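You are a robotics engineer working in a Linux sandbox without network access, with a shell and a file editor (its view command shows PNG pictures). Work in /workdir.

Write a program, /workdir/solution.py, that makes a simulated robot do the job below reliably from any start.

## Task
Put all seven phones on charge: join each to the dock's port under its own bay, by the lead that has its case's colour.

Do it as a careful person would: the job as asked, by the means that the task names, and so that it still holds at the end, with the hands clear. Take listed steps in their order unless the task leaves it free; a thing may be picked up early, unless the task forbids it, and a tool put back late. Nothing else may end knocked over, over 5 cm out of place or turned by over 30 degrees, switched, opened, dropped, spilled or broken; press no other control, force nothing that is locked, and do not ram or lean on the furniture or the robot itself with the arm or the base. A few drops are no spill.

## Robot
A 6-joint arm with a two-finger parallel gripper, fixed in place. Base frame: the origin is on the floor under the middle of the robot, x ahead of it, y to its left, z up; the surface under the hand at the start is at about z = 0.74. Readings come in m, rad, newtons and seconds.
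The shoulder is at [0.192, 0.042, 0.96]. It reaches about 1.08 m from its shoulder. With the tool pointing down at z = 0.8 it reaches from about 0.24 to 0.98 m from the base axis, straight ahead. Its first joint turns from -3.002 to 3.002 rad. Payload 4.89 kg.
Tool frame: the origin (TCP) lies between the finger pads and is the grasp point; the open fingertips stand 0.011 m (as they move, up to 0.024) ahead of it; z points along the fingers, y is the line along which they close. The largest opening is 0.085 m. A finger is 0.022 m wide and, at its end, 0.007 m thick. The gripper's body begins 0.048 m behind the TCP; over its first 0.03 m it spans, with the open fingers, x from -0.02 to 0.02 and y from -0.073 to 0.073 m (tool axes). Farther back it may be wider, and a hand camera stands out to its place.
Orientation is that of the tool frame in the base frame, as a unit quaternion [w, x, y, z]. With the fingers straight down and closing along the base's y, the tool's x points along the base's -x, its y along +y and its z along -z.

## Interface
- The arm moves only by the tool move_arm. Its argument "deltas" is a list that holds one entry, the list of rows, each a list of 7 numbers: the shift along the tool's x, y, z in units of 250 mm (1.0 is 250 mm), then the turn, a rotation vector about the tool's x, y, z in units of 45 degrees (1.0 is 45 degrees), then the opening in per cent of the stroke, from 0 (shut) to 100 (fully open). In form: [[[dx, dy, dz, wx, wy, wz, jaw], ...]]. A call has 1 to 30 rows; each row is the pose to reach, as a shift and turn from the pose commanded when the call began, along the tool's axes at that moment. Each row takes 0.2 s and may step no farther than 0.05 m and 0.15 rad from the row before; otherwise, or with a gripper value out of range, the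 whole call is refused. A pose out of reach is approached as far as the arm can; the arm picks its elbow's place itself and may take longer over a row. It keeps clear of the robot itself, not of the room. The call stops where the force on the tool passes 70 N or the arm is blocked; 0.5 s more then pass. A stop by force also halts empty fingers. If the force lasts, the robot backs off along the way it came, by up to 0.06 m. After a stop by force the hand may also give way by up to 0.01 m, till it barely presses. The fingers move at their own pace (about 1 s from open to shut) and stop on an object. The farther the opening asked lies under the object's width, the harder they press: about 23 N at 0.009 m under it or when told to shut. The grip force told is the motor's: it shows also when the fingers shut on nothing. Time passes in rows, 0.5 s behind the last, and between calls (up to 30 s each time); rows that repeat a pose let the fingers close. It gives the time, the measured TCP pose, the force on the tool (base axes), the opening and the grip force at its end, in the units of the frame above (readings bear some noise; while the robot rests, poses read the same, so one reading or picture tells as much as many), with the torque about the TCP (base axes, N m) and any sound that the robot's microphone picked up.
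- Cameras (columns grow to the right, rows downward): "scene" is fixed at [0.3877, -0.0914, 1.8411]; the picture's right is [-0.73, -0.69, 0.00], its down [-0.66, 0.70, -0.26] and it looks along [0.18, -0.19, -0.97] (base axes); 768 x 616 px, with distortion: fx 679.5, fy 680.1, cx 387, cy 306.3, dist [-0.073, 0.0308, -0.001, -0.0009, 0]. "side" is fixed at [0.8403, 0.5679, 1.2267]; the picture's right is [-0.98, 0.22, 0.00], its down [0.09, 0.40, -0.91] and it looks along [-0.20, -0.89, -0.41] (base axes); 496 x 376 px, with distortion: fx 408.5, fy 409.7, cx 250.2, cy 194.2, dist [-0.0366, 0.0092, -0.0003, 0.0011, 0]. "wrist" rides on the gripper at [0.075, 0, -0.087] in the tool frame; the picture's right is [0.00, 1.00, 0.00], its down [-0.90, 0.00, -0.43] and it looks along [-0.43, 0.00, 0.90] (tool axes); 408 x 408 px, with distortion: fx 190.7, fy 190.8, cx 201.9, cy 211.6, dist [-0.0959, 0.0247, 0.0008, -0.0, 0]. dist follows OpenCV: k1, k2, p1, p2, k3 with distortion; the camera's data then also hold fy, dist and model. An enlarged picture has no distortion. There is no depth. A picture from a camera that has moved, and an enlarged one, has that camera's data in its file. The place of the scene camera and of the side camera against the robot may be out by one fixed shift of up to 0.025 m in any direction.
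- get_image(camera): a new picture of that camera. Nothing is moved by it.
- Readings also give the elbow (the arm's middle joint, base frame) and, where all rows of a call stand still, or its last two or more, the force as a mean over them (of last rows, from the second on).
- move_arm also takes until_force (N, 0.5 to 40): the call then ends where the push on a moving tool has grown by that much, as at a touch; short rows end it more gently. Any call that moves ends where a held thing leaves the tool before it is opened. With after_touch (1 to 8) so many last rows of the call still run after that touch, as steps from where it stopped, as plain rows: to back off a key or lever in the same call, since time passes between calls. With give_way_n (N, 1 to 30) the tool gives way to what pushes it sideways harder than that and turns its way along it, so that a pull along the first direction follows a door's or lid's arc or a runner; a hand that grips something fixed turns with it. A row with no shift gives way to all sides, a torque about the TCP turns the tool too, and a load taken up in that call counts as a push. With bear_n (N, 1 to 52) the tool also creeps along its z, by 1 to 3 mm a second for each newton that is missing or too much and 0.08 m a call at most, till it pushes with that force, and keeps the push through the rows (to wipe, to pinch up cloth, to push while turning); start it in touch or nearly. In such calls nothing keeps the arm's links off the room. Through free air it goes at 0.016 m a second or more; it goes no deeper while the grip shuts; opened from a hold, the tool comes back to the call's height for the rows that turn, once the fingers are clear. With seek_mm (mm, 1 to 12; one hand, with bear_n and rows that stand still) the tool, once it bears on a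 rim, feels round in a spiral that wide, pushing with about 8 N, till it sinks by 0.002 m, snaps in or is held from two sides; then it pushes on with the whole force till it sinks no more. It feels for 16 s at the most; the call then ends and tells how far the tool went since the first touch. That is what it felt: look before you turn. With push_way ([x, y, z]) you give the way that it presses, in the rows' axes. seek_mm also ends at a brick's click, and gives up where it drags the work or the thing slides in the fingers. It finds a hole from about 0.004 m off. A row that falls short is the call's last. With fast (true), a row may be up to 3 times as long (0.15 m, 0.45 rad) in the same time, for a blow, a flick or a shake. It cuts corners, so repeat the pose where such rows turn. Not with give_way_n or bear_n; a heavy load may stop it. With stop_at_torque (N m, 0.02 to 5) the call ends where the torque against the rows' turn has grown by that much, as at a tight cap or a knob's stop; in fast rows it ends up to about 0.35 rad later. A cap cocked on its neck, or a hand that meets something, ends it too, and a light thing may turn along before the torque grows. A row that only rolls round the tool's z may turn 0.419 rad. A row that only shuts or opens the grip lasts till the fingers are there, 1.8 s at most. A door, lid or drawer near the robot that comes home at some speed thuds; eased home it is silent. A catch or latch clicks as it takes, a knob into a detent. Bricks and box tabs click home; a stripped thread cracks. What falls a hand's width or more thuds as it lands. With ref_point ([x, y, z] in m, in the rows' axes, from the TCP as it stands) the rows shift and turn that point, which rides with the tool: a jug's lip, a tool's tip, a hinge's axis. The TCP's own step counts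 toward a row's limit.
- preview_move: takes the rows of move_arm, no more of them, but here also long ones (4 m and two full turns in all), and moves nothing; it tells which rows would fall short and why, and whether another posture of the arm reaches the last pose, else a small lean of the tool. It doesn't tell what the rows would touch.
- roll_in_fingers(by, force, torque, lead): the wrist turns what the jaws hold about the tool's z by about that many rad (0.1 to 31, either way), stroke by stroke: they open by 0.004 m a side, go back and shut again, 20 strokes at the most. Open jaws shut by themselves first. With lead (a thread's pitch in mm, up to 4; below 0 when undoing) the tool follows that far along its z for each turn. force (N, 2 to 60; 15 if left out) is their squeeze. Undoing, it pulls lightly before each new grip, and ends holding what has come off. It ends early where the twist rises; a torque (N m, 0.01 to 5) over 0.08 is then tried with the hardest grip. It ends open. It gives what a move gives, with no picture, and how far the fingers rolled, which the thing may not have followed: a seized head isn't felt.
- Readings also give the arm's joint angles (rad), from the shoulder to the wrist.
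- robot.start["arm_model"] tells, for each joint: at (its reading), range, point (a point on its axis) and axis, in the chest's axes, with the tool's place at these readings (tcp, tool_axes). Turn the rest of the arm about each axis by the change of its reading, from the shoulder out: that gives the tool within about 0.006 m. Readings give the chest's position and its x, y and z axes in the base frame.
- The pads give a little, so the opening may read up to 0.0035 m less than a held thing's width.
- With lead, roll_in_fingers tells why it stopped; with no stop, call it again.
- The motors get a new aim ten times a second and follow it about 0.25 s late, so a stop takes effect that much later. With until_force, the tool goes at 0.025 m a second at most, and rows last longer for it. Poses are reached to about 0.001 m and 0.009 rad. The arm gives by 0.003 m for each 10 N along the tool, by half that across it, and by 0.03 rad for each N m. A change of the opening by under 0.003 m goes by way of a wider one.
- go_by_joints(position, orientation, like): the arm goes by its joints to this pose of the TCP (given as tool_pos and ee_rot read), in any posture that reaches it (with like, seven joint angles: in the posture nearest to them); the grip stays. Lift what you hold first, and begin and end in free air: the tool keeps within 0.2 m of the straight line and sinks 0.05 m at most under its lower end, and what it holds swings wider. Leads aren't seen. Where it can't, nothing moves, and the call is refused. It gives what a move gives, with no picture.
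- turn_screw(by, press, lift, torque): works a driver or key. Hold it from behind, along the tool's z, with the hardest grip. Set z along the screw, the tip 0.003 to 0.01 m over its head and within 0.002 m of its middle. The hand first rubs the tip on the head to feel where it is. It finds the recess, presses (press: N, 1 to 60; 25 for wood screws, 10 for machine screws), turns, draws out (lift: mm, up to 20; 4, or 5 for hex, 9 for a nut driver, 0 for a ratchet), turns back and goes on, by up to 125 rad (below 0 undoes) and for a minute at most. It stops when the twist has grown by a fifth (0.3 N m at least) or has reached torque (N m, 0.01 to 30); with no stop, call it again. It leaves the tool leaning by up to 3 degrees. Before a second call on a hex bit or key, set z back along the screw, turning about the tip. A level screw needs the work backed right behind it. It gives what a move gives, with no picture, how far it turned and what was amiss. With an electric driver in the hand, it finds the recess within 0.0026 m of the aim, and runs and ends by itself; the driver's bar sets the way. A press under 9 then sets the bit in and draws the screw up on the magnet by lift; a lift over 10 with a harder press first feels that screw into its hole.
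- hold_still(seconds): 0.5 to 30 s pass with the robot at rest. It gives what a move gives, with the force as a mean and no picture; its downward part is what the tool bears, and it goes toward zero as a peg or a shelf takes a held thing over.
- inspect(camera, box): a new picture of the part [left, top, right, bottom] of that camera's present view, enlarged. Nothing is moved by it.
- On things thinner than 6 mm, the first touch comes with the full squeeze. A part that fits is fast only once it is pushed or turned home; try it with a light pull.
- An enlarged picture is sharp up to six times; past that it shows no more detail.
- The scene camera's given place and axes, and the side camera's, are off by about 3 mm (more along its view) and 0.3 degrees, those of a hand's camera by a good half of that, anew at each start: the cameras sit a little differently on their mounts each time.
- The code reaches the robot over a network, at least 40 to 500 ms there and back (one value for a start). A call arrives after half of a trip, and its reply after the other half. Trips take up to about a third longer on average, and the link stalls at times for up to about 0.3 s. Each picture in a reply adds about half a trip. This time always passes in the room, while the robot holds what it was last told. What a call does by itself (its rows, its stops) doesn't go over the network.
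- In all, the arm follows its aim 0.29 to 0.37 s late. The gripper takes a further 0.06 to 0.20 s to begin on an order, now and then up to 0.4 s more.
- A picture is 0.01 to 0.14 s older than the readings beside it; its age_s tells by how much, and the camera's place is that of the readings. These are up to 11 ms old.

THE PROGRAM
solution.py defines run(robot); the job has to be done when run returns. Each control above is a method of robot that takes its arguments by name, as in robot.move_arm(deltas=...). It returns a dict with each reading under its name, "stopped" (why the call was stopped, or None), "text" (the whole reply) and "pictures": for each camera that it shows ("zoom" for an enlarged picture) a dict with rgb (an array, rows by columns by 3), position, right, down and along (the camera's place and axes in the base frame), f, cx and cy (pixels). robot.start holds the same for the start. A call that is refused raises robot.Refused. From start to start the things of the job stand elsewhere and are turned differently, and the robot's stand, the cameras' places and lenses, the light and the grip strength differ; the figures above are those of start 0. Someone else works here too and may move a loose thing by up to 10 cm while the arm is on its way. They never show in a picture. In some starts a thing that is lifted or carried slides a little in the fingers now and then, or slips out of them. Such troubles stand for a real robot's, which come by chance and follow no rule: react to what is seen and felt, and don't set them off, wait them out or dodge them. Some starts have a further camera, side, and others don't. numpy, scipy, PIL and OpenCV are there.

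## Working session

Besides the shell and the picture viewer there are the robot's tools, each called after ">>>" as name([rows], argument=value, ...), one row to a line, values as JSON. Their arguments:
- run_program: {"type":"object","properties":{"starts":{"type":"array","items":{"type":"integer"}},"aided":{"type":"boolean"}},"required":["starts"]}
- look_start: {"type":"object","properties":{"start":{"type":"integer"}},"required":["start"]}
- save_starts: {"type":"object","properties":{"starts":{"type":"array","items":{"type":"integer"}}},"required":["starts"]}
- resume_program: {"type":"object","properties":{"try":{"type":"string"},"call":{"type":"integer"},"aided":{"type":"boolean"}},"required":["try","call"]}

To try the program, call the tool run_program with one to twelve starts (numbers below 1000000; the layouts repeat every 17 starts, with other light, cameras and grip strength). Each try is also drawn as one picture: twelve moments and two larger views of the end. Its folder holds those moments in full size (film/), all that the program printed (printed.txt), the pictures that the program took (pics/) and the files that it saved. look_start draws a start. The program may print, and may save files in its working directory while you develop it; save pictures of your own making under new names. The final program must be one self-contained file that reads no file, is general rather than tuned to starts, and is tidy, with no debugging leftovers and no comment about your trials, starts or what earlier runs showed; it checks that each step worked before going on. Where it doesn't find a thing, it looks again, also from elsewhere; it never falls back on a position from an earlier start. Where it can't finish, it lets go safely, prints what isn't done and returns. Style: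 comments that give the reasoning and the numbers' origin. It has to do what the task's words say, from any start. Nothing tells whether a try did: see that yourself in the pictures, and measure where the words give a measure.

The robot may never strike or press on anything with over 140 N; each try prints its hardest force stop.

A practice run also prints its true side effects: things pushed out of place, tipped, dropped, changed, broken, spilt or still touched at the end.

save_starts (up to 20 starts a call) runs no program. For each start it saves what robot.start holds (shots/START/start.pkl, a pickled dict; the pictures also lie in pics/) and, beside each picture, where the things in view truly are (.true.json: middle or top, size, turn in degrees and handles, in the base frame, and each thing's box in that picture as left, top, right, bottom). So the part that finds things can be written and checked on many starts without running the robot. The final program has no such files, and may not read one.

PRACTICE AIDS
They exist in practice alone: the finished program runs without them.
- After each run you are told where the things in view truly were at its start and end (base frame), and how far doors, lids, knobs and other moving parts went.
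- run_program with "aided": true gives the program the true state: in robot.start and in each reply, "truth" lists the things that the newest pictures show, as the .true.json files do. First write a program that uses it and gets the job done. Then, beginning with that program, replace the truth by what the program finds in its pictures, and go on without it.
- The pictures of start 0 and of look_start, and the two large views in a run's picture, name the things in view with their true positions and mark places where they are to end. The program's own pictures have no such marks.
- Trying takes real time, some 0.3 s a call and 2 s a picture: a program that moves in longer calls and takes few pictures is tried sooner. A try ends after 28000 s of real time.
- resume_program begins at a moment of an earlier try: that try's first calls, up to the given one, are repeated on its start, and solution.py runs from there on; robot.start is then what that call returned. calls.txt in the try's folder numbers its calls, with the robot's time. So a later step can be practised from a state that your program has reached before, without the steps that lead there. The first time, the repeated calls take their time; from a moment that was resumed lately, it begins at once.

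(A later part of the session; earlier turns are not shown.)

```bash
cd /workdir; cat dev/lg.py dev/sh.py dev/mp.py; python3 dev/lg.py 018_start53 | cut -c1-190 | head -330
```

```text
#!/usr/bin/env python3
# condensed log: lg.py run [from to]
import sys,re
r=sys.argv[1]; a,b=(int(sys.argv[2]),int(sys.argv[3])) if len(sys.argv)>2 else (0,10**6)
out=''
for l in open(f'/workdir/runs/{r}/log.txt'):
    m=re.match(r'\[(\d+)\]',l)
    if m and not a<=int(m.group(1))<=b: continue
    l=l.rstrip().replace('np.float64','').replace('array','')
    l=re.sub(r'; the commanded pose[^|\[]*','',l).replace('stopped in row ','r')
    l=re.sub(r'-?\d+\.\d{5,}',lambda m:'%.2f'%float(m.group()),l)
    l=re.sub(r'\[[-\d. ]+\]',lambda m:m.group() if re.fullmatch(r'\[\d+\]',m.group()) else '['+' '.join(('%.1f'%float(x)).rstrip('0').rstrip('.') if abs(float(x))<20 else '%.0f'%float(x) for x in m.group()[1:-1].split())+']',l)
    l=re.sub(r'\s+',' ',l)
    if re.search('PLUG|RELAY|FINAL',l): out+='\n'
    else: l=re.sub(r'^\[\d+\] ','',l)
    if l.startswith("down") and abs(float(l.strip("]").split()[-1]))<1.5: continue
    if l.startswith("seat") and " -0." in l.split("[")[0]: continue
    if l.startswith("seat"): l=re.sub(r" \S+\]","]",l)
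    if l.startswith("push") and "snap" in l: l="snap"
    out+=l.replace('seat ','s').replace('wide','W').replace('small','S')+'|'
print(out)
#!/usr/bin/env python3
# usage: sh.py cols size run:call,call+n run:call ...
import sys; sys.path[:0]=['/workdir/dev']
from util import *
cols,size=int(sys.argv[1]),int(sys.argv[2]); ims=[];lb=[]
for a in sys.argv[3:]:
    r,cs=a.split(':'); B=bycall(r); ns=np.array(list(B))
    for c in cs.split(','):
        n=1
        if '+' in c: c,n=c.split('+'); n=int(n)
        k=int(np.argmax(ns>=int(c))) if (ns>=int(c)).any() else len(ns)-1
        for j in range(k,min(k+n,len(ns))):
            ims.append(cv2.imread(B[ns[j]])[:,:,::-1]); lb.append(f'{r.split("start")[1]}:{ns[j]}')
sheet(ims,'s',cols,(size,size),lb)
#!/usr/bin/env python3
# mp.py cols run:call[:y0:y1] ...  newest map at or before that call
import sys,glob,cv2,numpy as np; sys.path[:0]=['/workdir/dev']
from util import sheet
ims=[];lb=[]
for a in sys.argv[2:]:
    r,cs,*ys=a.split(':'); fs={int(f[-8:-4].strip('_')):f for f in glob.glob(f'/workdir/runs/{r}/map_*.png')}
    for c in cs.split(','):
        k=max(n for n in fs if n<=int(c)); im=cv2.imread(fs[k])[60:,:,::-1]
        if ys: im=im[:,480-int(ys[1]):480-int(ys[0])]
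        ims.append(im); lb.append(f'{r[4:]}:{k}')
sheet(ims,'s',int(sys.argv[1]),None,lb)
dock 0.75 [698 -348 740] -45.5|dock 0.7 [700 -348 740] -45.5|table 740.23 0.04 edge -0.29|fit 20 20 0.25 [0.6 -0.8 3.1 1.5 2.2 -0.1] [0.1 0 -0.1]|dock [701 -348 740] -45.02|
[26] RELAY 1 for 0 from [-201 197] to -570 under [] 389 False|cable 0 0.83 [-0.6 1.2]|pinch 0.0028|laid [-56 -31 0] [-55 30 -1] 385 [-32 34] v0|
[41] RELAY 0 for 0 from [-294 128] to 224 under [] 381 False|cable 0 0.81 [-1.2 -0]|pinch 0.0027|laid [-95 -29 6] [-96 35 0] 377 [-35 35] v0|
[55] RELAY 2 for 0 from [-181 161] to -260 under [] 389 True|cable 0 0.82 [-0 1.2]|pinch 0.0029|laid [-80 10 -29] [-155 -64 -89] 385 [-72 33] v0|
[69] PLUG 0 W [-95 195]|plug 0.92 [(0.73)] [-94 195] 4 0.0|grip 0.0159 5|snap|s0 W 0.92 [0.8]|
[80] PLUG 0 S [-63 277]|plug 0.92 [(0.73)] [-51 287] 8 0.0|grip 0.0123 5|snap|s0 W 0.92 [1]|s0 S 0.92 [1.4]|
[91] RELAY 1 for 1 from [-220 -569] to 136 under [] 385 True|cable 0 0.85 [-0.6 -0]|pinch 0.0031|laid [-92 -34 0] [-92 30 -5] 381 [-35 35] v0|
[106] PLUG 1 W [-92 102]|plug 0.92 [(0.73)] [-91 104] 2 0.0|grip 0.0158 5|snap|s1 W 0.92 [1]|
[117] PLUG 1 S [-60 184]|plug 0.92 [(0.73)] [-49 192] 2 0.0|grip 0.0126 5|snap|s1 W 0.92 [1.2]|s1 S 0.91 [1.6]|
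[128] RELAY 4 for 2 from [-206 23] to -570 under [] 385 False|cable 0 0.81 [-0.6 -0]|pinch 0.003|laid [-57 -32 0] [-58 37 -1] 385 [-33 37] v0|
[143] RELAY 2 for 2 from [-253 -239] to 48 under [] 385 True|cable 15 0.84 [-0 0.6]|pinch 0.0023|laid [-115 -51 36] [-153 33 55] 381 [-70 42] v0|
[157] RELAY 2 for 2 from [-272 25] to 48 under [] 381 False|cable 0 0.81 [-0.6 0.6]|pinch 0.0031|laid [-113 -57 41] [-129 23 46] 385 [-77 39] v0|
[169] PLUG 2 W [-113 -8.6]|plug 0.92 [(0.72)] [-114 -8.9] 48 0.0|grip 0.0161 5|snap|s2 W 0.91 [1]|
[180] PLUG 2 S [-90 89]|plug 0.84 [(0.71)] [-76 88] 11 0.145|
[182] UNPLUG 2 W|down [-0.7 0.5 2]|grip 0.0157 5|> None | pop | [0.6 0.5 0.4] []|
[199] RELAY 2 for 2 from [-205 123] to 58 under [] 385 False|cable 0 0.79 [-0.6 1.2]|pinch 0.0028|laid [-116 -55 42] [-129 15 40] 385 [-76 40] v0|
[211] RELAY 2 for 2 from [-259 57] to 58 under [] 385 False|cable 0 0.83 [-0.6 -0]|pinch 0.0029|laid [-114 -62 29] [-132 25 47] 385 [-78 41] v-12|
[223] PLUG 2 W [-114 -3.7]|plug 0.92 [(0.72)] [-116 -1.3] 44 0.0|grip 0.016 5|snap|s2 W 0.92 [1.2]|
[234] PLUG 2 S [-92 101]|plug 0.85 [(0.72)] [-69 109] 29 0.105|
[236] UNPLUG 2 W|down [0.4 0.4 1.9]|grip 0.0162 5|> None | pop | [-0.4 -1.2 -0.5] []|
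[253] RELAY 2 for 2 from [-205 114] to 48 under [] 385 False|cable 0 0.81 [-1.2 1.2]|pinch 0.0025|laid [-113 -47 27] [-131 37 39] 381 [-62 55] v-12|
[265] RELAY 2 for 2 from [-260 59] to 48 under [] 381 False|cable 0 0.83 [-0.6 0.6]|pinch 0.0027|laid [-113 -49 25] [-129 38 48] 381 [-63 53] v-12|
[277] PLUG 2 W [-113 -0.9]|plug 0.92 [(0.72)] [-114 3] 44 0.0|grip 0.0159 5|snap|s2 W 0.91 [1.4]|
[288] PLUG 2 S [-90 104]|plug 0.89 [(0.68)] [-67 115] 34 0.1|
[290] UNPLUG 2 W|down [0.5 -0 3.7]|grip 0.016 5|> None | pop | [0 -0.1 0] []|
[307] RELAY 2 for 2 from [-203 114] to 38 under [] 385 False|cable 0 0.83 [-0.6 1.2]|pinch 0.0027|laid [-111 -45 29] [-132 38 48] 381 [-60 53] v-12|
[319] RELAY 2 for 2 from [-258 48] to 38 under [] 381 False|cable 0 0.82 [-1.2 -0]|pinch 0.0035|laid [-112 -46 30] [-128 36 40] 381 [-62 53] v-12|
[331] PLUG 2 W [-112 -8.1]|plug 0.92 [(0.71)] [-113 -5.2] 47 0.0|grip 0.016 5|snap|s2 W 0.91 [0.8]|
[342] PLUG 2 S [-89 92]|plug 0.81 [(0.69)] [-71 100] 22 0.105|
[344] UNPLUG 2 W|down [0.3 -0 2.1]|grip 0.0157 5|> None | pop | [0.4 0.8 0] []|
[361] RELAY 2 for 2 from [-205 118] to 48 under [] 385 False|cable 0 0.82 [-0.6 0.6]|pinch 0.0027|laid [-119 -47 38] [-130 37 43] 385 [-66 58] v-12|
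[373] RELAY 2 for 2 from [-260 63] to 48 under [] 385 False|cable 0 0.82 [-0.6 0.6]|pinch 0.0033|laid [-113 -50 27] [-130 37 43] 381 [-65 53] v-12|
[385] PLUG 2 W [-113 -2.4]|plug 0.92 [(0.72)] [-115 0.7] 45 0.0|grip 0.0162 5|snap|s2 W 0.92 [1.4]|
[396] PLUG 2 S [-91 103]|plug 0.92 [(0.73)] [-69 118] 37 0.092|
[398] RELAY 3 for 3 from [-263 -154] to -40 under [] 377 True|cable 0 0.71 [-0.6 -0]|pinch 0.0029|laid [-100 -40 4] [-93 32 0] 377 [-42 32] v0|
[410] PLUG 3 W [-100 -80]|plug 0.88 [(0.75)] [-98 -81] 0 0.0|grip 0.016 5|snap|s3 W 0.9 [1.2]|
[421] PLUG 3 S [-58 10]|plug 0.88 [(0.66)] [-49 18.9] 5 0.0|grip 0.0123 5|snap|s3 W 0.9 [1]|s3 S 0.88 [1.6]|
[432] RELAY 6 for 4 from [-254 -210] to -290 under [] 385 True|cable 0 0.81 [-1.2 -1.2]|pinch 0.0026|laid [-91 -35 -5] [-94 38 -3] 385 [-38 40] v0|
[444] RELAY 4 for 4 from [-221 -572] to -128 under [] 385 True|cable 0 0.84 [-0.6 -0]|pinch 0.0027|laid [-90 -31 0] [-94 31 -1] 381 [-32 32] v0|
[458] PLUG 4 W [-90 -159]|plug 0.92 [(0.73)] [-91 -157] 3 0.0|grip 0.0159 5|snap|s4 W 0.92 [1.2]|
[469] PLUG 4 S [-62 -79]|plug 0.91 [(0.72)] [-46 -72] 4 0.0|grip 0.0122 5|snap|s4 W 0.91 [1.2]|s4 S 0.91 [1.4]|
[480] RELAY 6 for 5 from [-255 -291] to -570 under [] 381 True|cable 0 0.83 [-1.2 -0.6]|pinch 0.0025|laid [-54 -32 0] [-57 34 -6] 385 [-33 39] v0|EXAMINE 5 -0.03 309 190|EXAMINE 5 -0.3 385 1
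[496] RELAY 5 for 5 from [-97 -460] to -216 under [] 385 True|cable 0 0.82 [-0.6 -0]|pinch 0.003|laid [-88 -29 -4] [-96 35 -1] 381 [-31 36] v0|
[510] PLUG 5 W [-88 -245]|plug 0.92 [(0.73)] [-89 -241] 3 0.0|grip 0.0161 5|snap|s5 W 0.91 [1]|
[521] PLUG 5 S [-65 -163]|plug 0.91 [(0.73)] [-49 -154] 9 0.0|grip 0.0123 5|snap|s5 W 0.91 [1.2]|s5 S 0.91 [1.8]|
[532] RELAY 6 for 6 from [-219 -569] to -304 under [] 385 True|cable 0 0.84 [-0.6 -0.6]|pinch 0.0028|laid [-86 -24 8] [-90 35 -0] 385 [-31 36] v0|
[546] PLUG 6 W [-86 -328]|plug 0.92 [(0.72)] [-87 -328] 6 0.0|grip 0.0161 5|snap|s6 W 0.91 [1.2]|
[557] PLUG 6 S [-60 -251]|plug 0.92 [(0.73)] [-51 -245] 4 0.0|grip 0.0123 5|snap|s6 W 0.91 [1.2]|s6 S 0.91 [1.6]|
[568] FINAL|s6 W 0.91 [1.4]|s6 S 0.91 [1.8]|s5 W 0.91 [1.2]|s5 S 0.91 [1.8]|s4 W 0.91 [1]|s4 S 0.91 [1.2]|s3 W 0.89 [1.2]|s3 S 0.88 [1.8]|s2 W 0.92 [1.2]|s1 W 0.92 [1]|s1 S 0.91 [1.2]|s0 W 0
[590] UNPLUG 2 W|grip 0.0157 5|> None | pop | [0.3 -0.3 0] []|
[607] RELAY 2 for 2 from [-212 120] to 66 under [] 385 False|cable 0 0.82 [-0.6 0.6]|pinch 0.0032|laid [-119 -45 36] [-133 39 47] 381 [-63 54] v-12|
[619] RELAY 2 for 2 from [-260 78] to 66 under [] 381 False|cable 0 0.83 [-0.6 -0]|pinch 0.0028|laid [-109 -40 33] [-130 43 51] 385 [-58 53] v-12|
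[631] PLUG 2 W [-109 26]|plug 0.83 [(0.63)] [-111 28] 48 0.072|
[641] RELAY 2 for 2 from [-258 72] to 76 under [] 381 False|cable 0 0.81 [-1.2 0.6]|pinch 0.0032|laid [-114 -48 30] [-129 36 40] 381 [-65 54] v-12|
[653] RELAY 2 for 2 from [-258 86] to 76 under [] 381 False|cable 0 0.81 [-0.6 0.6]|pinch 0.0032|laid [-116 -43 42] [-131 37 43] 385 [-63 52] v-12|
[665] PLUG 2 W [-116 33]|plug 0.83 [(0.63)] [-116 32] 46 0.037|
[675] RELAY 2 for 2 from [-261 86] to 78 under [] 385 False|cable 0 0.83 [-1.2 0.6]|pinch 0.0028|laid [-109 -46 27] [-130 33 39] 381 [-61 51] v-12|
[687] RELAY 2 for 2 from [-259 85] to 78 under [] 381 False|cable 0 0.83 [-0.6 0.6]|pinch 0.0029|laid [-110 -46 29] [-129 37 39] 381 [-62 55] v-12|
[699] PLUG 2 W [-110 32]|plug 0.91 [(0.7)] [-113 35] 46 0.0|grip 0.0162 5|snap|s2 W 0.92 [1]|
[710] PLUG 2 S [-91 133]|plug 0.77 [(0.62)] [-82 156] 69 0.137|
[712] UNPLUG 2 W|down [-0.5 -0.7 2.5]|grip 0.0159 5|> None | pop | [0.5 -0.1 0.2] []|
[729] RELAY 2 for 2 from [-215 127] to 68 under [] 381 False|cable 0 0.8 [-0.6 0.6]|pinch 0.0032|laid [-113 -43 32] [-131 35 43] 381 [-60 53] v-12|
[741] RELAY 2 for 2 from [-259 78] to 68 under [] 381 False|cable 0 0.82 [-1.2 -0]|pinch 0.0028|laid [-111 -38 33] [-132 35 44] 381 [-55 51] v-12|
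[753] PLUG 2 W [-111 30]|plug 0.88 [(0.68)] [-112 34] 51 0.0|grip 0.0157 5|snap|s2 W 0.92 [1]|
[764] PLUG 2 S [-93 121]|plug 0.72 [(0.59)] [-71 142] 58 0.107|
[766] FINAL|s6 W 0.92 [1.2]|s6 S 0.91 [1.6]|s5 W 0.9 [1.4]|s5 S 0.91 [1.8]|s4 W 0.91 [1]|s4 S 0.91 [1.2]|s3 W 0.9 [1.2]|s3 S 0.88 [1.8]|s2 W 0.92 [1]|s1 W 0.92 [1]|s1 S 0.91 [1.2]|s0 W 0.92 
```

View /workdir/runs/018_start53/film.png

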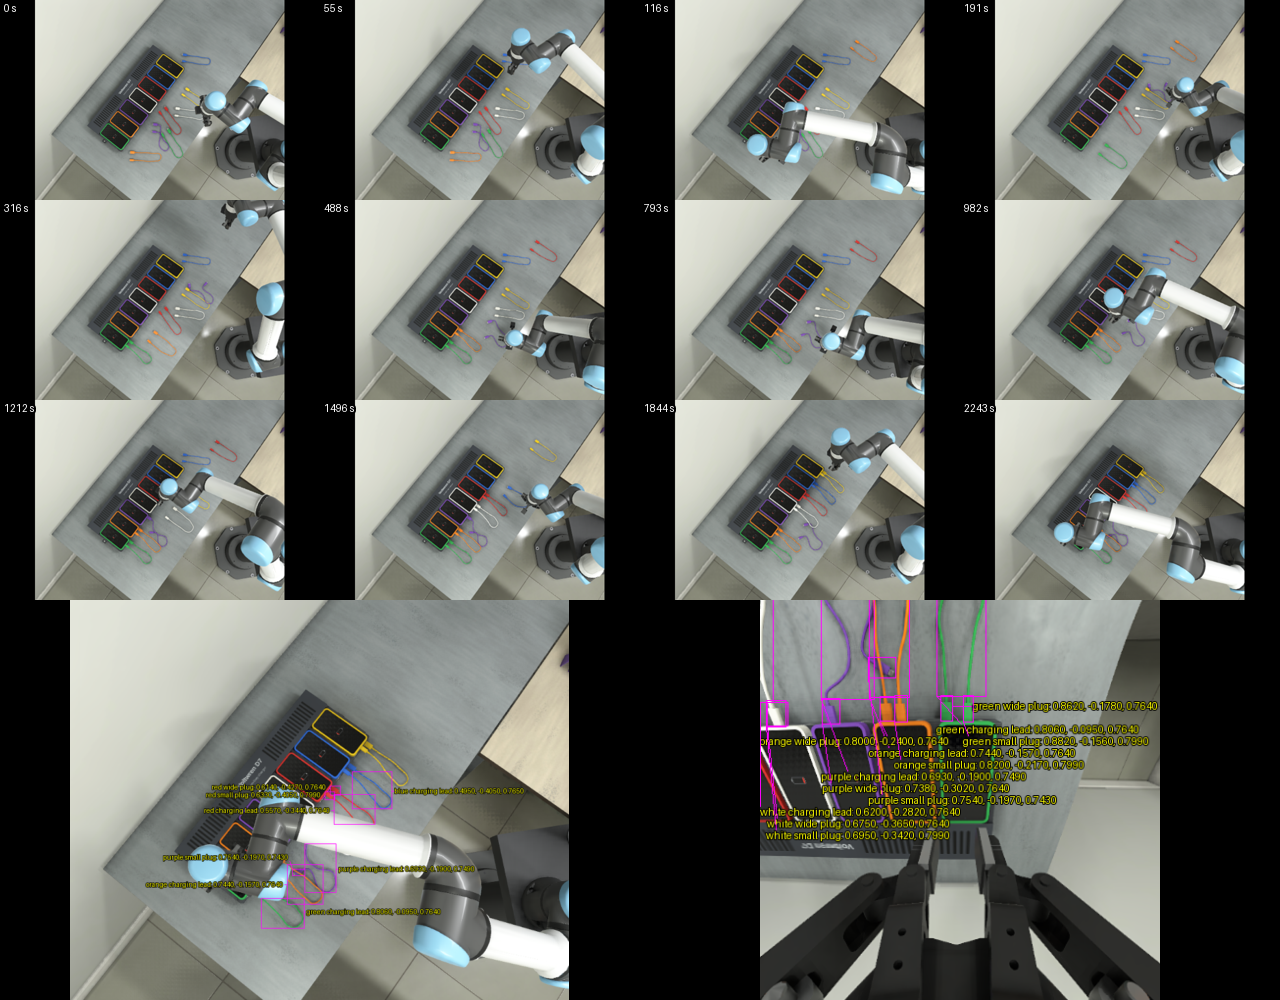

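```bash
cd /workdir; python3 dev/mp.py 3 018_start53:26,41,55:-20:380 018_start53:69,143:-400:0 018_start53:157,169,199,211:-150:250
```

```text
(no output)
```

View /workdir/v/s.png

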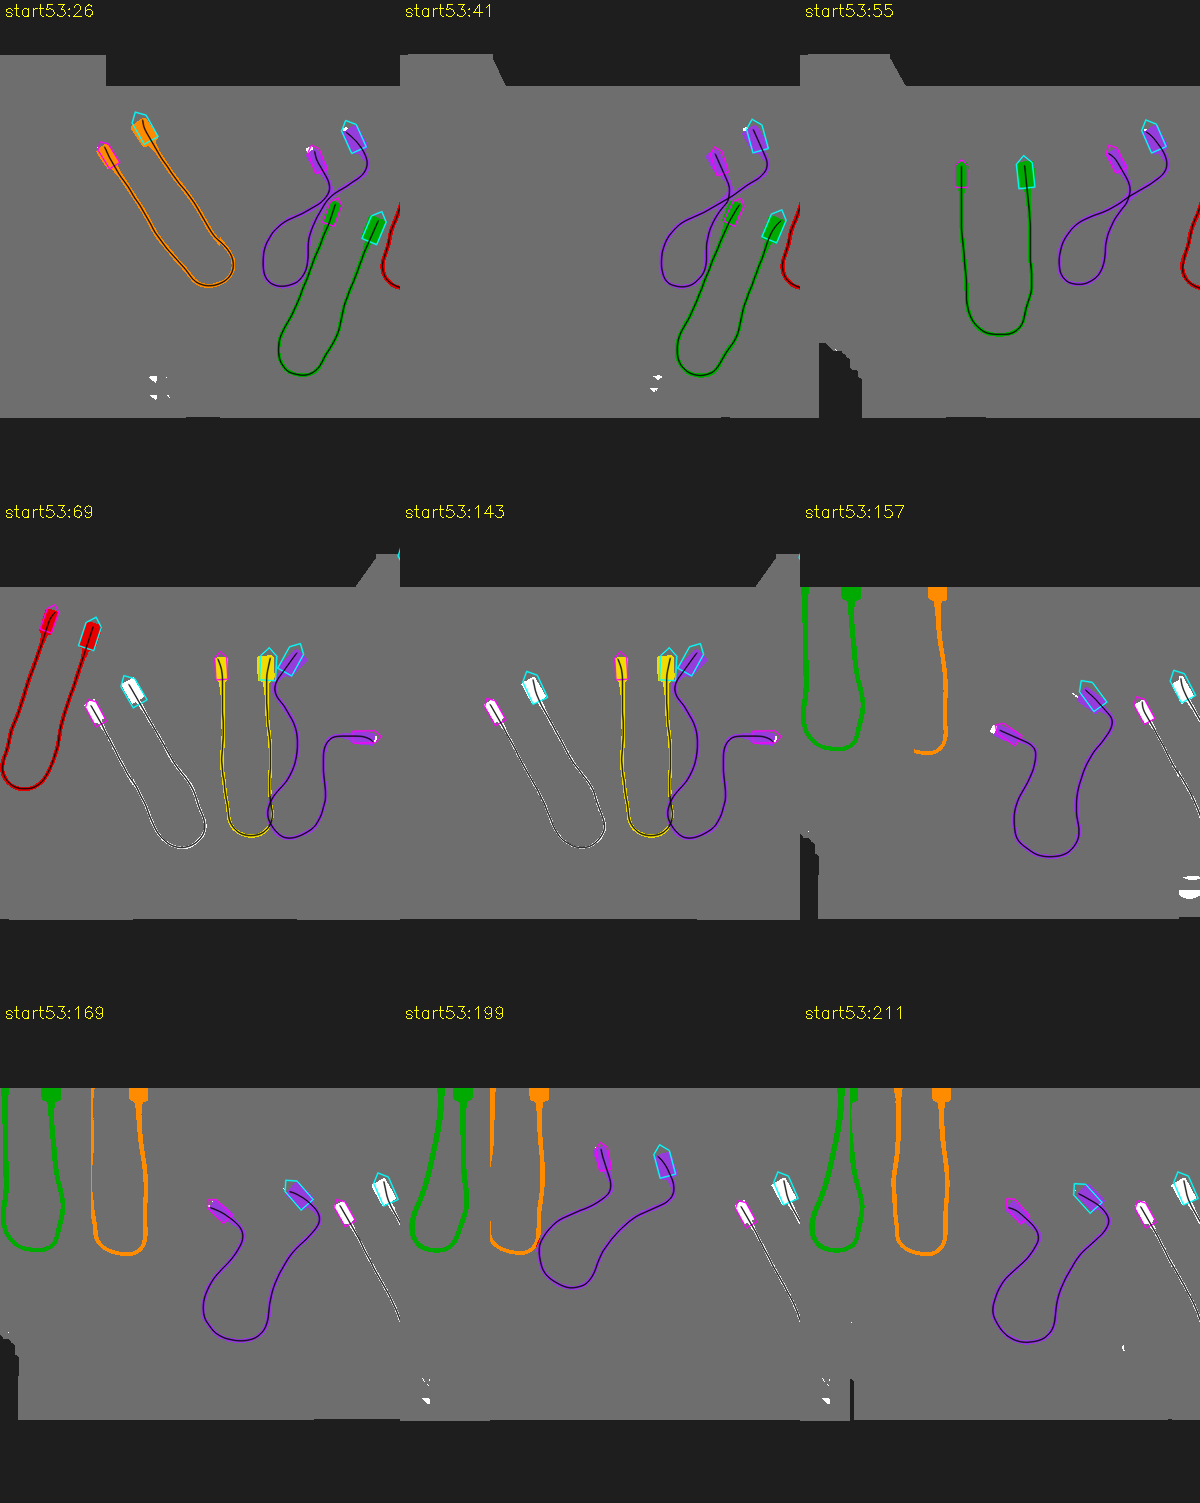

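```bash
cd /workdir; python3 dev/sh.py 4 330 018_start53:177+1,181+1,231+1,235+1,285+1,289+1,339+1,343+1,393+1,397+1,711+1,765+1; python3 dev/lg.py 017_start36 | grep -E "RELAY 2|PLUG 2" | cut -c1-220; ls runs | grep -E "start(2|19)$"
```

```text
[41] RELAY 2 for 0 from [-182 159] to -260 under [] 385 True|cable 0 0.81 [-0.6 -0.6]|pinch 0.0029|laid [-78 10 -30] [-155 -61 -85] 385 [-71 34]|
[143] RELAY 2 for 2 from [-254 -239] to 48 under [] 385 True|cable 18 0.84 [-0.6 0.6]|pinch 0.0026|laid [-117 -45 46] [-151 37 58] 385 [-67 47]|
[157] RELAY 2 for 2 from [-273 25] to 48 under [] 385 False|cable 0 0.84 [-1.8 -0]|pinch 0.0029|laid [-109 -52 33] [-131 19 42] 381 [-70 39]|
[169] PLUG 2 W [-109 -3.9]|plug 0.92 [(0.73)] [-111 -0.8] 52 0.0|grip 0.0159 5|snap|s2 W 0.92 [1.4]|
[180] PLUG 2 S [-93 85]|plug 0.89 [(0.73)] [-74 84] 6 0.047|
[182] UNPLUG 2 W|down [-0.5 0.1 1.9]|grip 0.0159 5|> None | pop | [-0.5 0.2 0.4] []|
[199] RELAY 2 for 2 from [-192 124] to 38 under [] 385 False|cable 0 0.82 [-0.6 1.2]|pinch 0.0027|laid [-113 -60 28] [-130 15 36] 381 [-76 42]|
[211] RELAY 2 for 2 from [-258 38] to 38 under [] 381 False|cable 0 0.83 [-1.2 -0]|pinch 0.0028|laid [-114 -60 30] [-130 15 38] 381 [-76 40]|
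[223] PLUG 2 W [-114 -22]|plug 0.92 [(0.73)] [-115 -19.1] 46 0.0|grip 0.0162 5|snap|s2 W 0.92 [1.4]|
[234] PLUG 2 S [-90 71]|plug 0.91 [(0.76)] [-90 69] -21 0.0|grip 0.0123 5|> r13: the held thing left the tool| | [-0.2 0.1 0.7] []|s2 W 0.92 [1.2]|
[244] PLUG 2 S [-90 71]|plug 0.9 [(0.74)] [-65 76] -10 0.005|grip 0.0124 5|snap|s2 W 0.91 [1.4]|s2 S 0.92 [1.6]|
010_start2
016_start2
```

View /workdir/v/s.png

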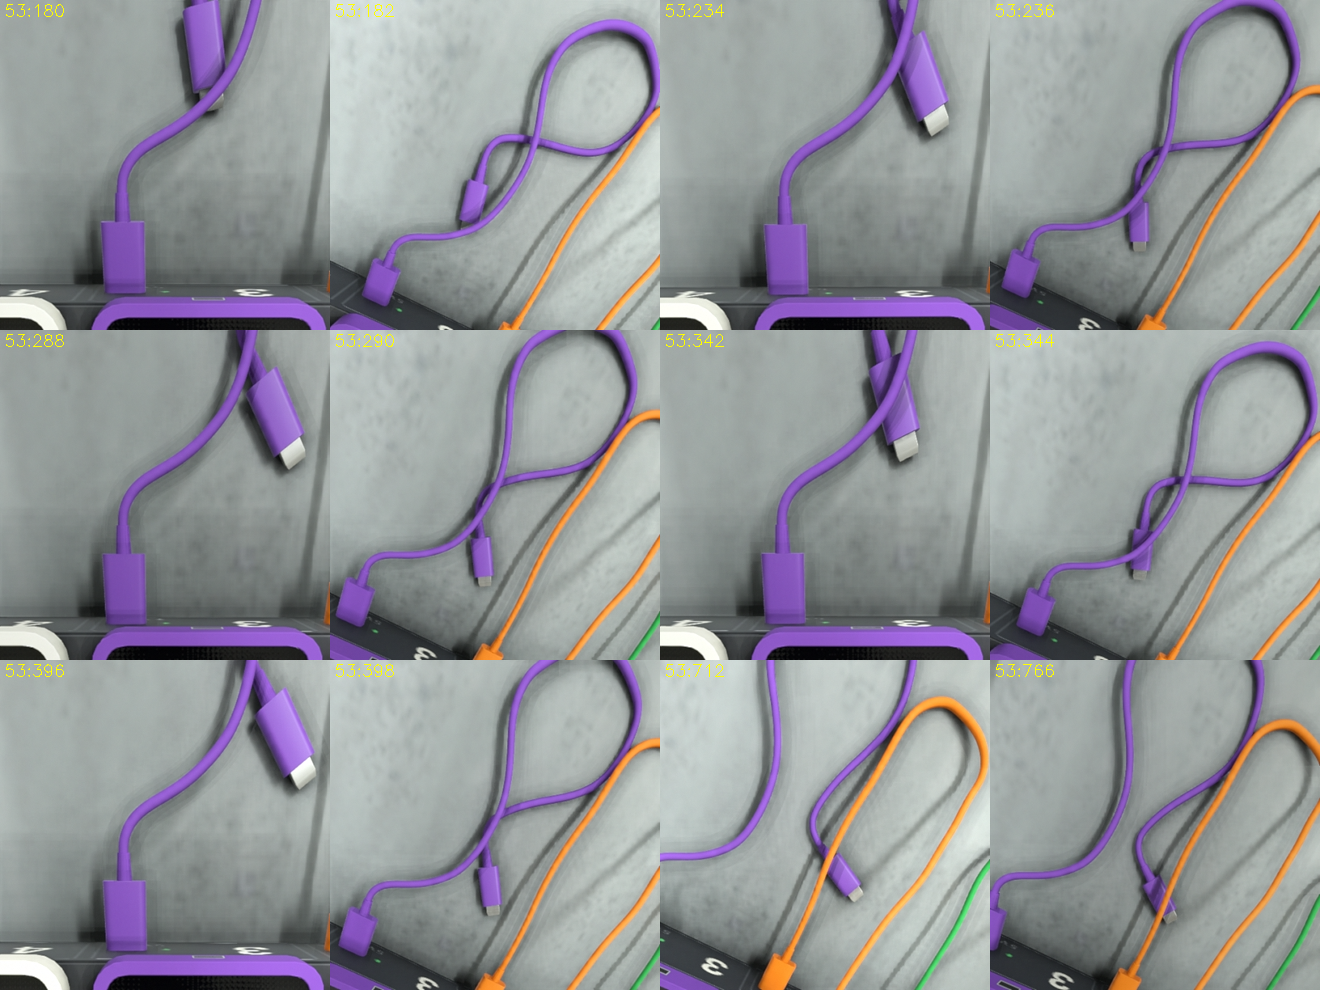

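```bash
cd /workdir; cat dev/sub.py; cat dev/odd.py; python3 dev/odd.py 018_start{47,48,39,42,43,50,38,52,40,41,44} | cut -c1-230
```

```text
def sub(fn, a, b):
    fn='/workdir/src/'+fn
    s=open(fn).read(); assert s.count(a)==1,(fn,a,s.count(a)); open(fn,'w').write(s.replace(a,b))
#!/usr/bin/env python3
# only the unusual lines of runs
import sys,subprocess,re
for r in sys.argv[1:]:
    print('==',r)
    L=subprocess.run(['python3','/workdir/dev/lg.py',r],capture_output=True,text=True).stdout.strip().split('\n')
    n=0
    for l in L:
        odd=bool(re.search(r'>|EXAM|BRUSH|UNPLUG|push',l))
        if 'RELAY' in l:
            n+=1
            m=re.search(r'cable (-?\d+) (-?[\d.]+) .*pinch ([\d.]+)\|laid \[(\S+) (\S+) (\S+)\] \[(\S+) (\S+) (\S+)\] (\d+)',l)
            if not m: odd=True
            else:
                v=[float(x) for x in m.groups()]
                odd|= abs(v[0])>9 or v[1]<.55 or v[4]>-10 or v[4]<-52 or abs(v[5])>22 or abs(v[8])>22 or abs(v[9]-382)>12 or v[3]<-115
        elif ' PLUG' in l:
            m=re.search(r'plug ([\d.]+) .* (\S+)\|grip .*\|snap\|',l)
            odd|= not m or float(m.group(1))<.82 or float(m.group(2))>0
        elif 'FINAL' in l:
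            v=[(float(a),float(b)) for a,b in re.findall(r's\d [WS] ([\d.]+) \[(\S+?)\]',l)]
            print('   final',len(v),'min score',min(a for a,b in v),'depth',min(b for a,b in v),max(b for a,b in v),'relays',n)
        elif l.startswith('dock'):
            odd|= l.count('dock')!=3 or float(l.split()[1])<.66 or 'fit 20 20' not in l
        if odd: print(re.sub(r'under \[\] ','',l)[:330])
== 018_start47
[118] PLUG 1 S [-58 180]|plug 0.92 [(0.73)] [-45 184] -2 0.003|grip 0.0124 5|snap|s1 W 0.92 [1.2]|s1 S 0.91 [1.8]|
[180] RELAY 6 for 3 from [-161 -194] to -570 385 True|cable 0 0.8 [-1.2 -0.6]|pinch 0.0033|laid [-75 -3 -25] [-70 54 -26] 385 [-24 68] v20|
[299] RELAY 6 for 6 from [-222 -569] to -304 385 True|cable 0 0.82 [-1.2 -0.6]|pinch 0.0031|laid [-110 -29 -28] [-103 34 -26] 385 [-44 48] v20|
   final 14 min score 0.91 depth 1.0 1.8 relays 11
== 018_start48
[126] RELAY 4 for 2 from [-187 -118] to -460 385 True|cable 0 0.79 [-0.6 -0]|pinch 0.0028|laid [-56 -34 0] [-55 40 -1] 385 [-35 40] v0|EXAMINE 2 -0.03 169 190|EXAMINE 2 -0.3 169 190|EXAMINE 2 -0.14 401 200|
[144] RELAY 2 for 2 from [-351 64] to 48 401 False|cable 0 -0.3 [-0 -0]|EXAMINE 2 -0.03 173 190|EXAMINE 2 -0.3 177 190|EXAMINE 2 -0.14 397 198|
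[160] RELAY 2 for 2 from [-346 51] to 48 397 False|cable -12 0.68 [-1.2 0.6]|pinch 0.0024|laid [-136 -72 -24] [-90 16 -7] 385 [-77 42] v0|
[183] PLUG 2 S [-42 82]|plug 0.91 [(0.73)] [-33 82] -16 0.0|
[185] UNPLUG 2 W|down [-0.4 1.2 2.1]|grip 0.016 5|> None | pop | [0.5 0.1 0.5] []|
[272] RELAY 6 for 4 from [-207 -163] to -350 385 False|cable 15 0.73 [-1.2 1.8]|pinch 0.0028|laid [-91 -11 5] [-130 66 12] 385 [-36 68] v0|
   final 14 min score 0.86 depth 1.0 1.8 relays 15
== 018_start39
[78] RELAY 2 for 1 from [-160 -19] to -430 405 False|cable 18 0.86 [-0.6 0.6]|pinch 0.0019|laid [-104 64 16] [-56 -9 2] 385 [-40 66] v0|
   final 14 min score 0.87 depth 1.0 2.2 relays 11
== 018_start42
dock 0.79 [733 -381 740] -45.0|dock 0.72 [730 -381 740] -44.5|table 740.23 0.035 edge -0.29|fit 20 20 0.13 [0.1 1.6 1.6 -1.4 2.9 3.5] [0 -0.1 -0]|dock [737 -384 740] -45.04|EXAMINE 1 -0.03 317 190|EXAMINE 1 -0.3 389 194|EXAMINE 1 
[265] PLUG 4 S [-58 -88]|plug 0.91 [(0.72)] [-35 -87] -7 0.0|
[267] UNPLUG 4 W|grip 0.0161 5|> None | pop | [0.1 0.5 0.4] []|s4 S 0.51 [-11]|
   final 14 min score 0.91 depth 0.4 1.8 relays 14
== 018_start43
[153] PLUG 2 S [-58 105]|plug 0.91 [(0.71)] [-64 109] 3 0.0|grip 0.0124 5|snap|s2 W 0.92 [1.2]|s2 S 0.91 [1.4]|EXAMINE 3 -0.03 161 190|EXAMINE 3 -0.3 181 190|EXAMINE 3 -0.14 177 190|BRUSH [-228 -12.8] -22|down [-0.9 -0.6 2.6]|
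[245] PLUG 4 W [-94 -161]|grip 0.016 5|push [7.9 0.3 0.3] [-13.4 -1.4 0] 0.016|push [8.5 0.9 -1.5] [-7.9 -0.8 1.1] 0.016|s4 W 0.91 [0.8]|
[347] PLUG 6 S [-59 -265]|plug 0.92 [(0.76)] [-33 -265] -5 0.0|
[349] UNPLUG 6 W|grip 0.0159 5|> None | pop | [1.1 -0.5 0.6] []|s6 S 0.1 [-11]|
   final 14 min score 0.89 depth 0.8 1.6 relays 12
== 018_start50
[165] PLUG 2 S [-63 105]|plug 0.92 [(0.74)] [-52 113] 12 0.0|grip 0.0124 5|snap|s2 W 0.92 [0.8]|s2 S 0.91 [1.2]|EXAMINE 3 -0.03 173 190|EXAMINE 3 -0.3 189 190|EXAMINE 3 -0.14 189 190|BRUSH [-104 -269] 83|down [0.3 0.3 2.3]|
[210] PLUG 3 S [-62 29]|plug 0.88 [(0.66)] [-70 38] 21 0.023|grip 0.0122 5|snap|s3 W 0.89 [1.2]|s3 S 0.89 [1.8]|
   final 14 min score 0.89 depth 1.0 2.0 relays 11
== 018_start38
[40] RELAY 2 for 0 from [-194 78] to -480 385 False|cable 27 0.84 [-0 1.2]|pinch 0.0028|laid [-71 -10 0] [-123 75 27] 385 [-43 83] v0|
   final 14 min score 0.89 depth 0.8 2.4 relays 11
== 018_start52
[27] RELAY 2 for 0 from [-250 238] to -450 385 False|cable -12 0.88 [0.6 1.2]|pinch 0.0024|laid [-82 -56 -9] [-60 15 -6] 385 [-56 33] v0|
[248] PLUG 4 W [-96 -169]|plug 0.91 [(0.73)] [-96 -169] 0 0.0|grip 0.0159 5|push [5.5 0.7 -0.6] [4.1 2.3 -2] 0.0159|> r3: it sank and bears again, or is held from two sides| snap | [-4.4 7.3 0.1] []|snap|s4 W 0.91 [1.2]|s4 S 0.12 
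   final 14 min score 0.84 depth 1.0 1.6 relays 11
== 018_start40
[129] RELAY 6 for 2 from [-278 -81] to -510 385 False|cable 0 0.82 [0.6 1.2]|down [-0.8 0.2 -2.8]|
[143] RELAY 6 for 2 from [-281 -92] to -500 385 False|cable -12 0.82 [0.6 0.6]|pinch 0.0023|laid [-82 -59 -16] [-64 31 -1] 385 [-63 37] v0|
[221] RELAY 4 for 3 from [-145 -216] to -170 405 False|cable 0 0.8 [0.6 -1.2]|pinch 0.0029|laid [-107 60 12] [-82 -20 2] 381 [-35 63] v0|
[341] PLUG 5 S [-64 -161]|plug 0.91 [(0.72)] [-51 -152] 11 0.01|grip 0.0126 5|snap|s5 W 0.91 [1]|s5 S 0.91 [1.6]|
[377] PLUG 6 S [-57 -254]|plug 0.91 [(0.72)] [-54 -247] 2 0.047|
[379] UNPLUG 6 W|grip 0.0158 5|> None | pop | [-0.1 0.3 0.1] []|
[408] PLUG 6 W [-97 -354]|plug 0.92 [(0.73)] [-96 -353] 2 0.0|grip 0.0159 5|push [9.5 0 -0.2] [-8.8 -0.1 1.4] 0.0159|> r3: it sank and bears again, or is held from two sides| snap | [-6.3 7.1 1.5] []|snap|s6 W 0.92 [1.4]|
[421] PLUG 6 S [-56 -260]|plug 0.92 [(0.73)] [-51 -253] -3 0.003|grip 0.0124 5|snap|s6 W 0.92 [1.2]|s6 S 0.91 [1.6]|
   final 14 min score 0.91 depth 0.8 1.8 relays 16
== 018_start41
[26] RELAY 2 for 0 from [-274 294] to -420 385 False|cable 0 0.85 [-1.2 -0]|pinch 0.0026|laid [-52 -32 1] [-58 38 -0] 385 [-33 39] v0|EXAMINE 1 -0.03 185 190|EXAMINE 1 -0.3 185 190|EXAMINE 1 -0.14 185 190|BRUSH [-197 233] 34|down 
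[114] PLUG 1 W [-89 108]|plug 0.92 [(0.73)] [-90 109] 2 0.0|grip 0.0161 5|push [6.9 -0.1 -0.8] [4.2 -0.6 -3.3] 0.0161|> r3: it sank and bears again, or is held from two sides| snap | [-7 4.9 -0.9] []|snap|s1 W 0.92 [1.2]|
   final 14 min score 0.91 depth 0.6 2.2 relays 11
== 018_start44
[183] PLUG 2 S [-59 87]|plug 0.92 [(0.74)] [-40 89] -6 0.008|
[185] UNPLUG 2 W|down [0.8 -1.1 2.9]|grip 0.0159 5|> None | pop | [0.3 0.3 -0.1] []|s2 S 0.35 [-11]|
[272] RELAY 5 for 4 from [-255 -279] to -360 381 True|cable -24 0.65 [-1.2 1.2]|pinch 0.0027|laid [-146 -64 -23] [-116 12 -6] 381 [-68 37] v0|
[390] PLUG 6 W [-91 -338]|plug 0.92 [(0.72)] [-90 -336] 4 0.0|grip 0.016 5|push [7 -0.4 -0.2] [3.1 2.7 1.2] 0.016|> r3: it sank and bears again, or is held from two sides| snap | [-5.3 7.5 2.9] []|snap|s6 W 0.91 [1]|s6 S 0.26 [-11
   final 14 min score 0.9 depth 0.8 1.8 relays 15
```

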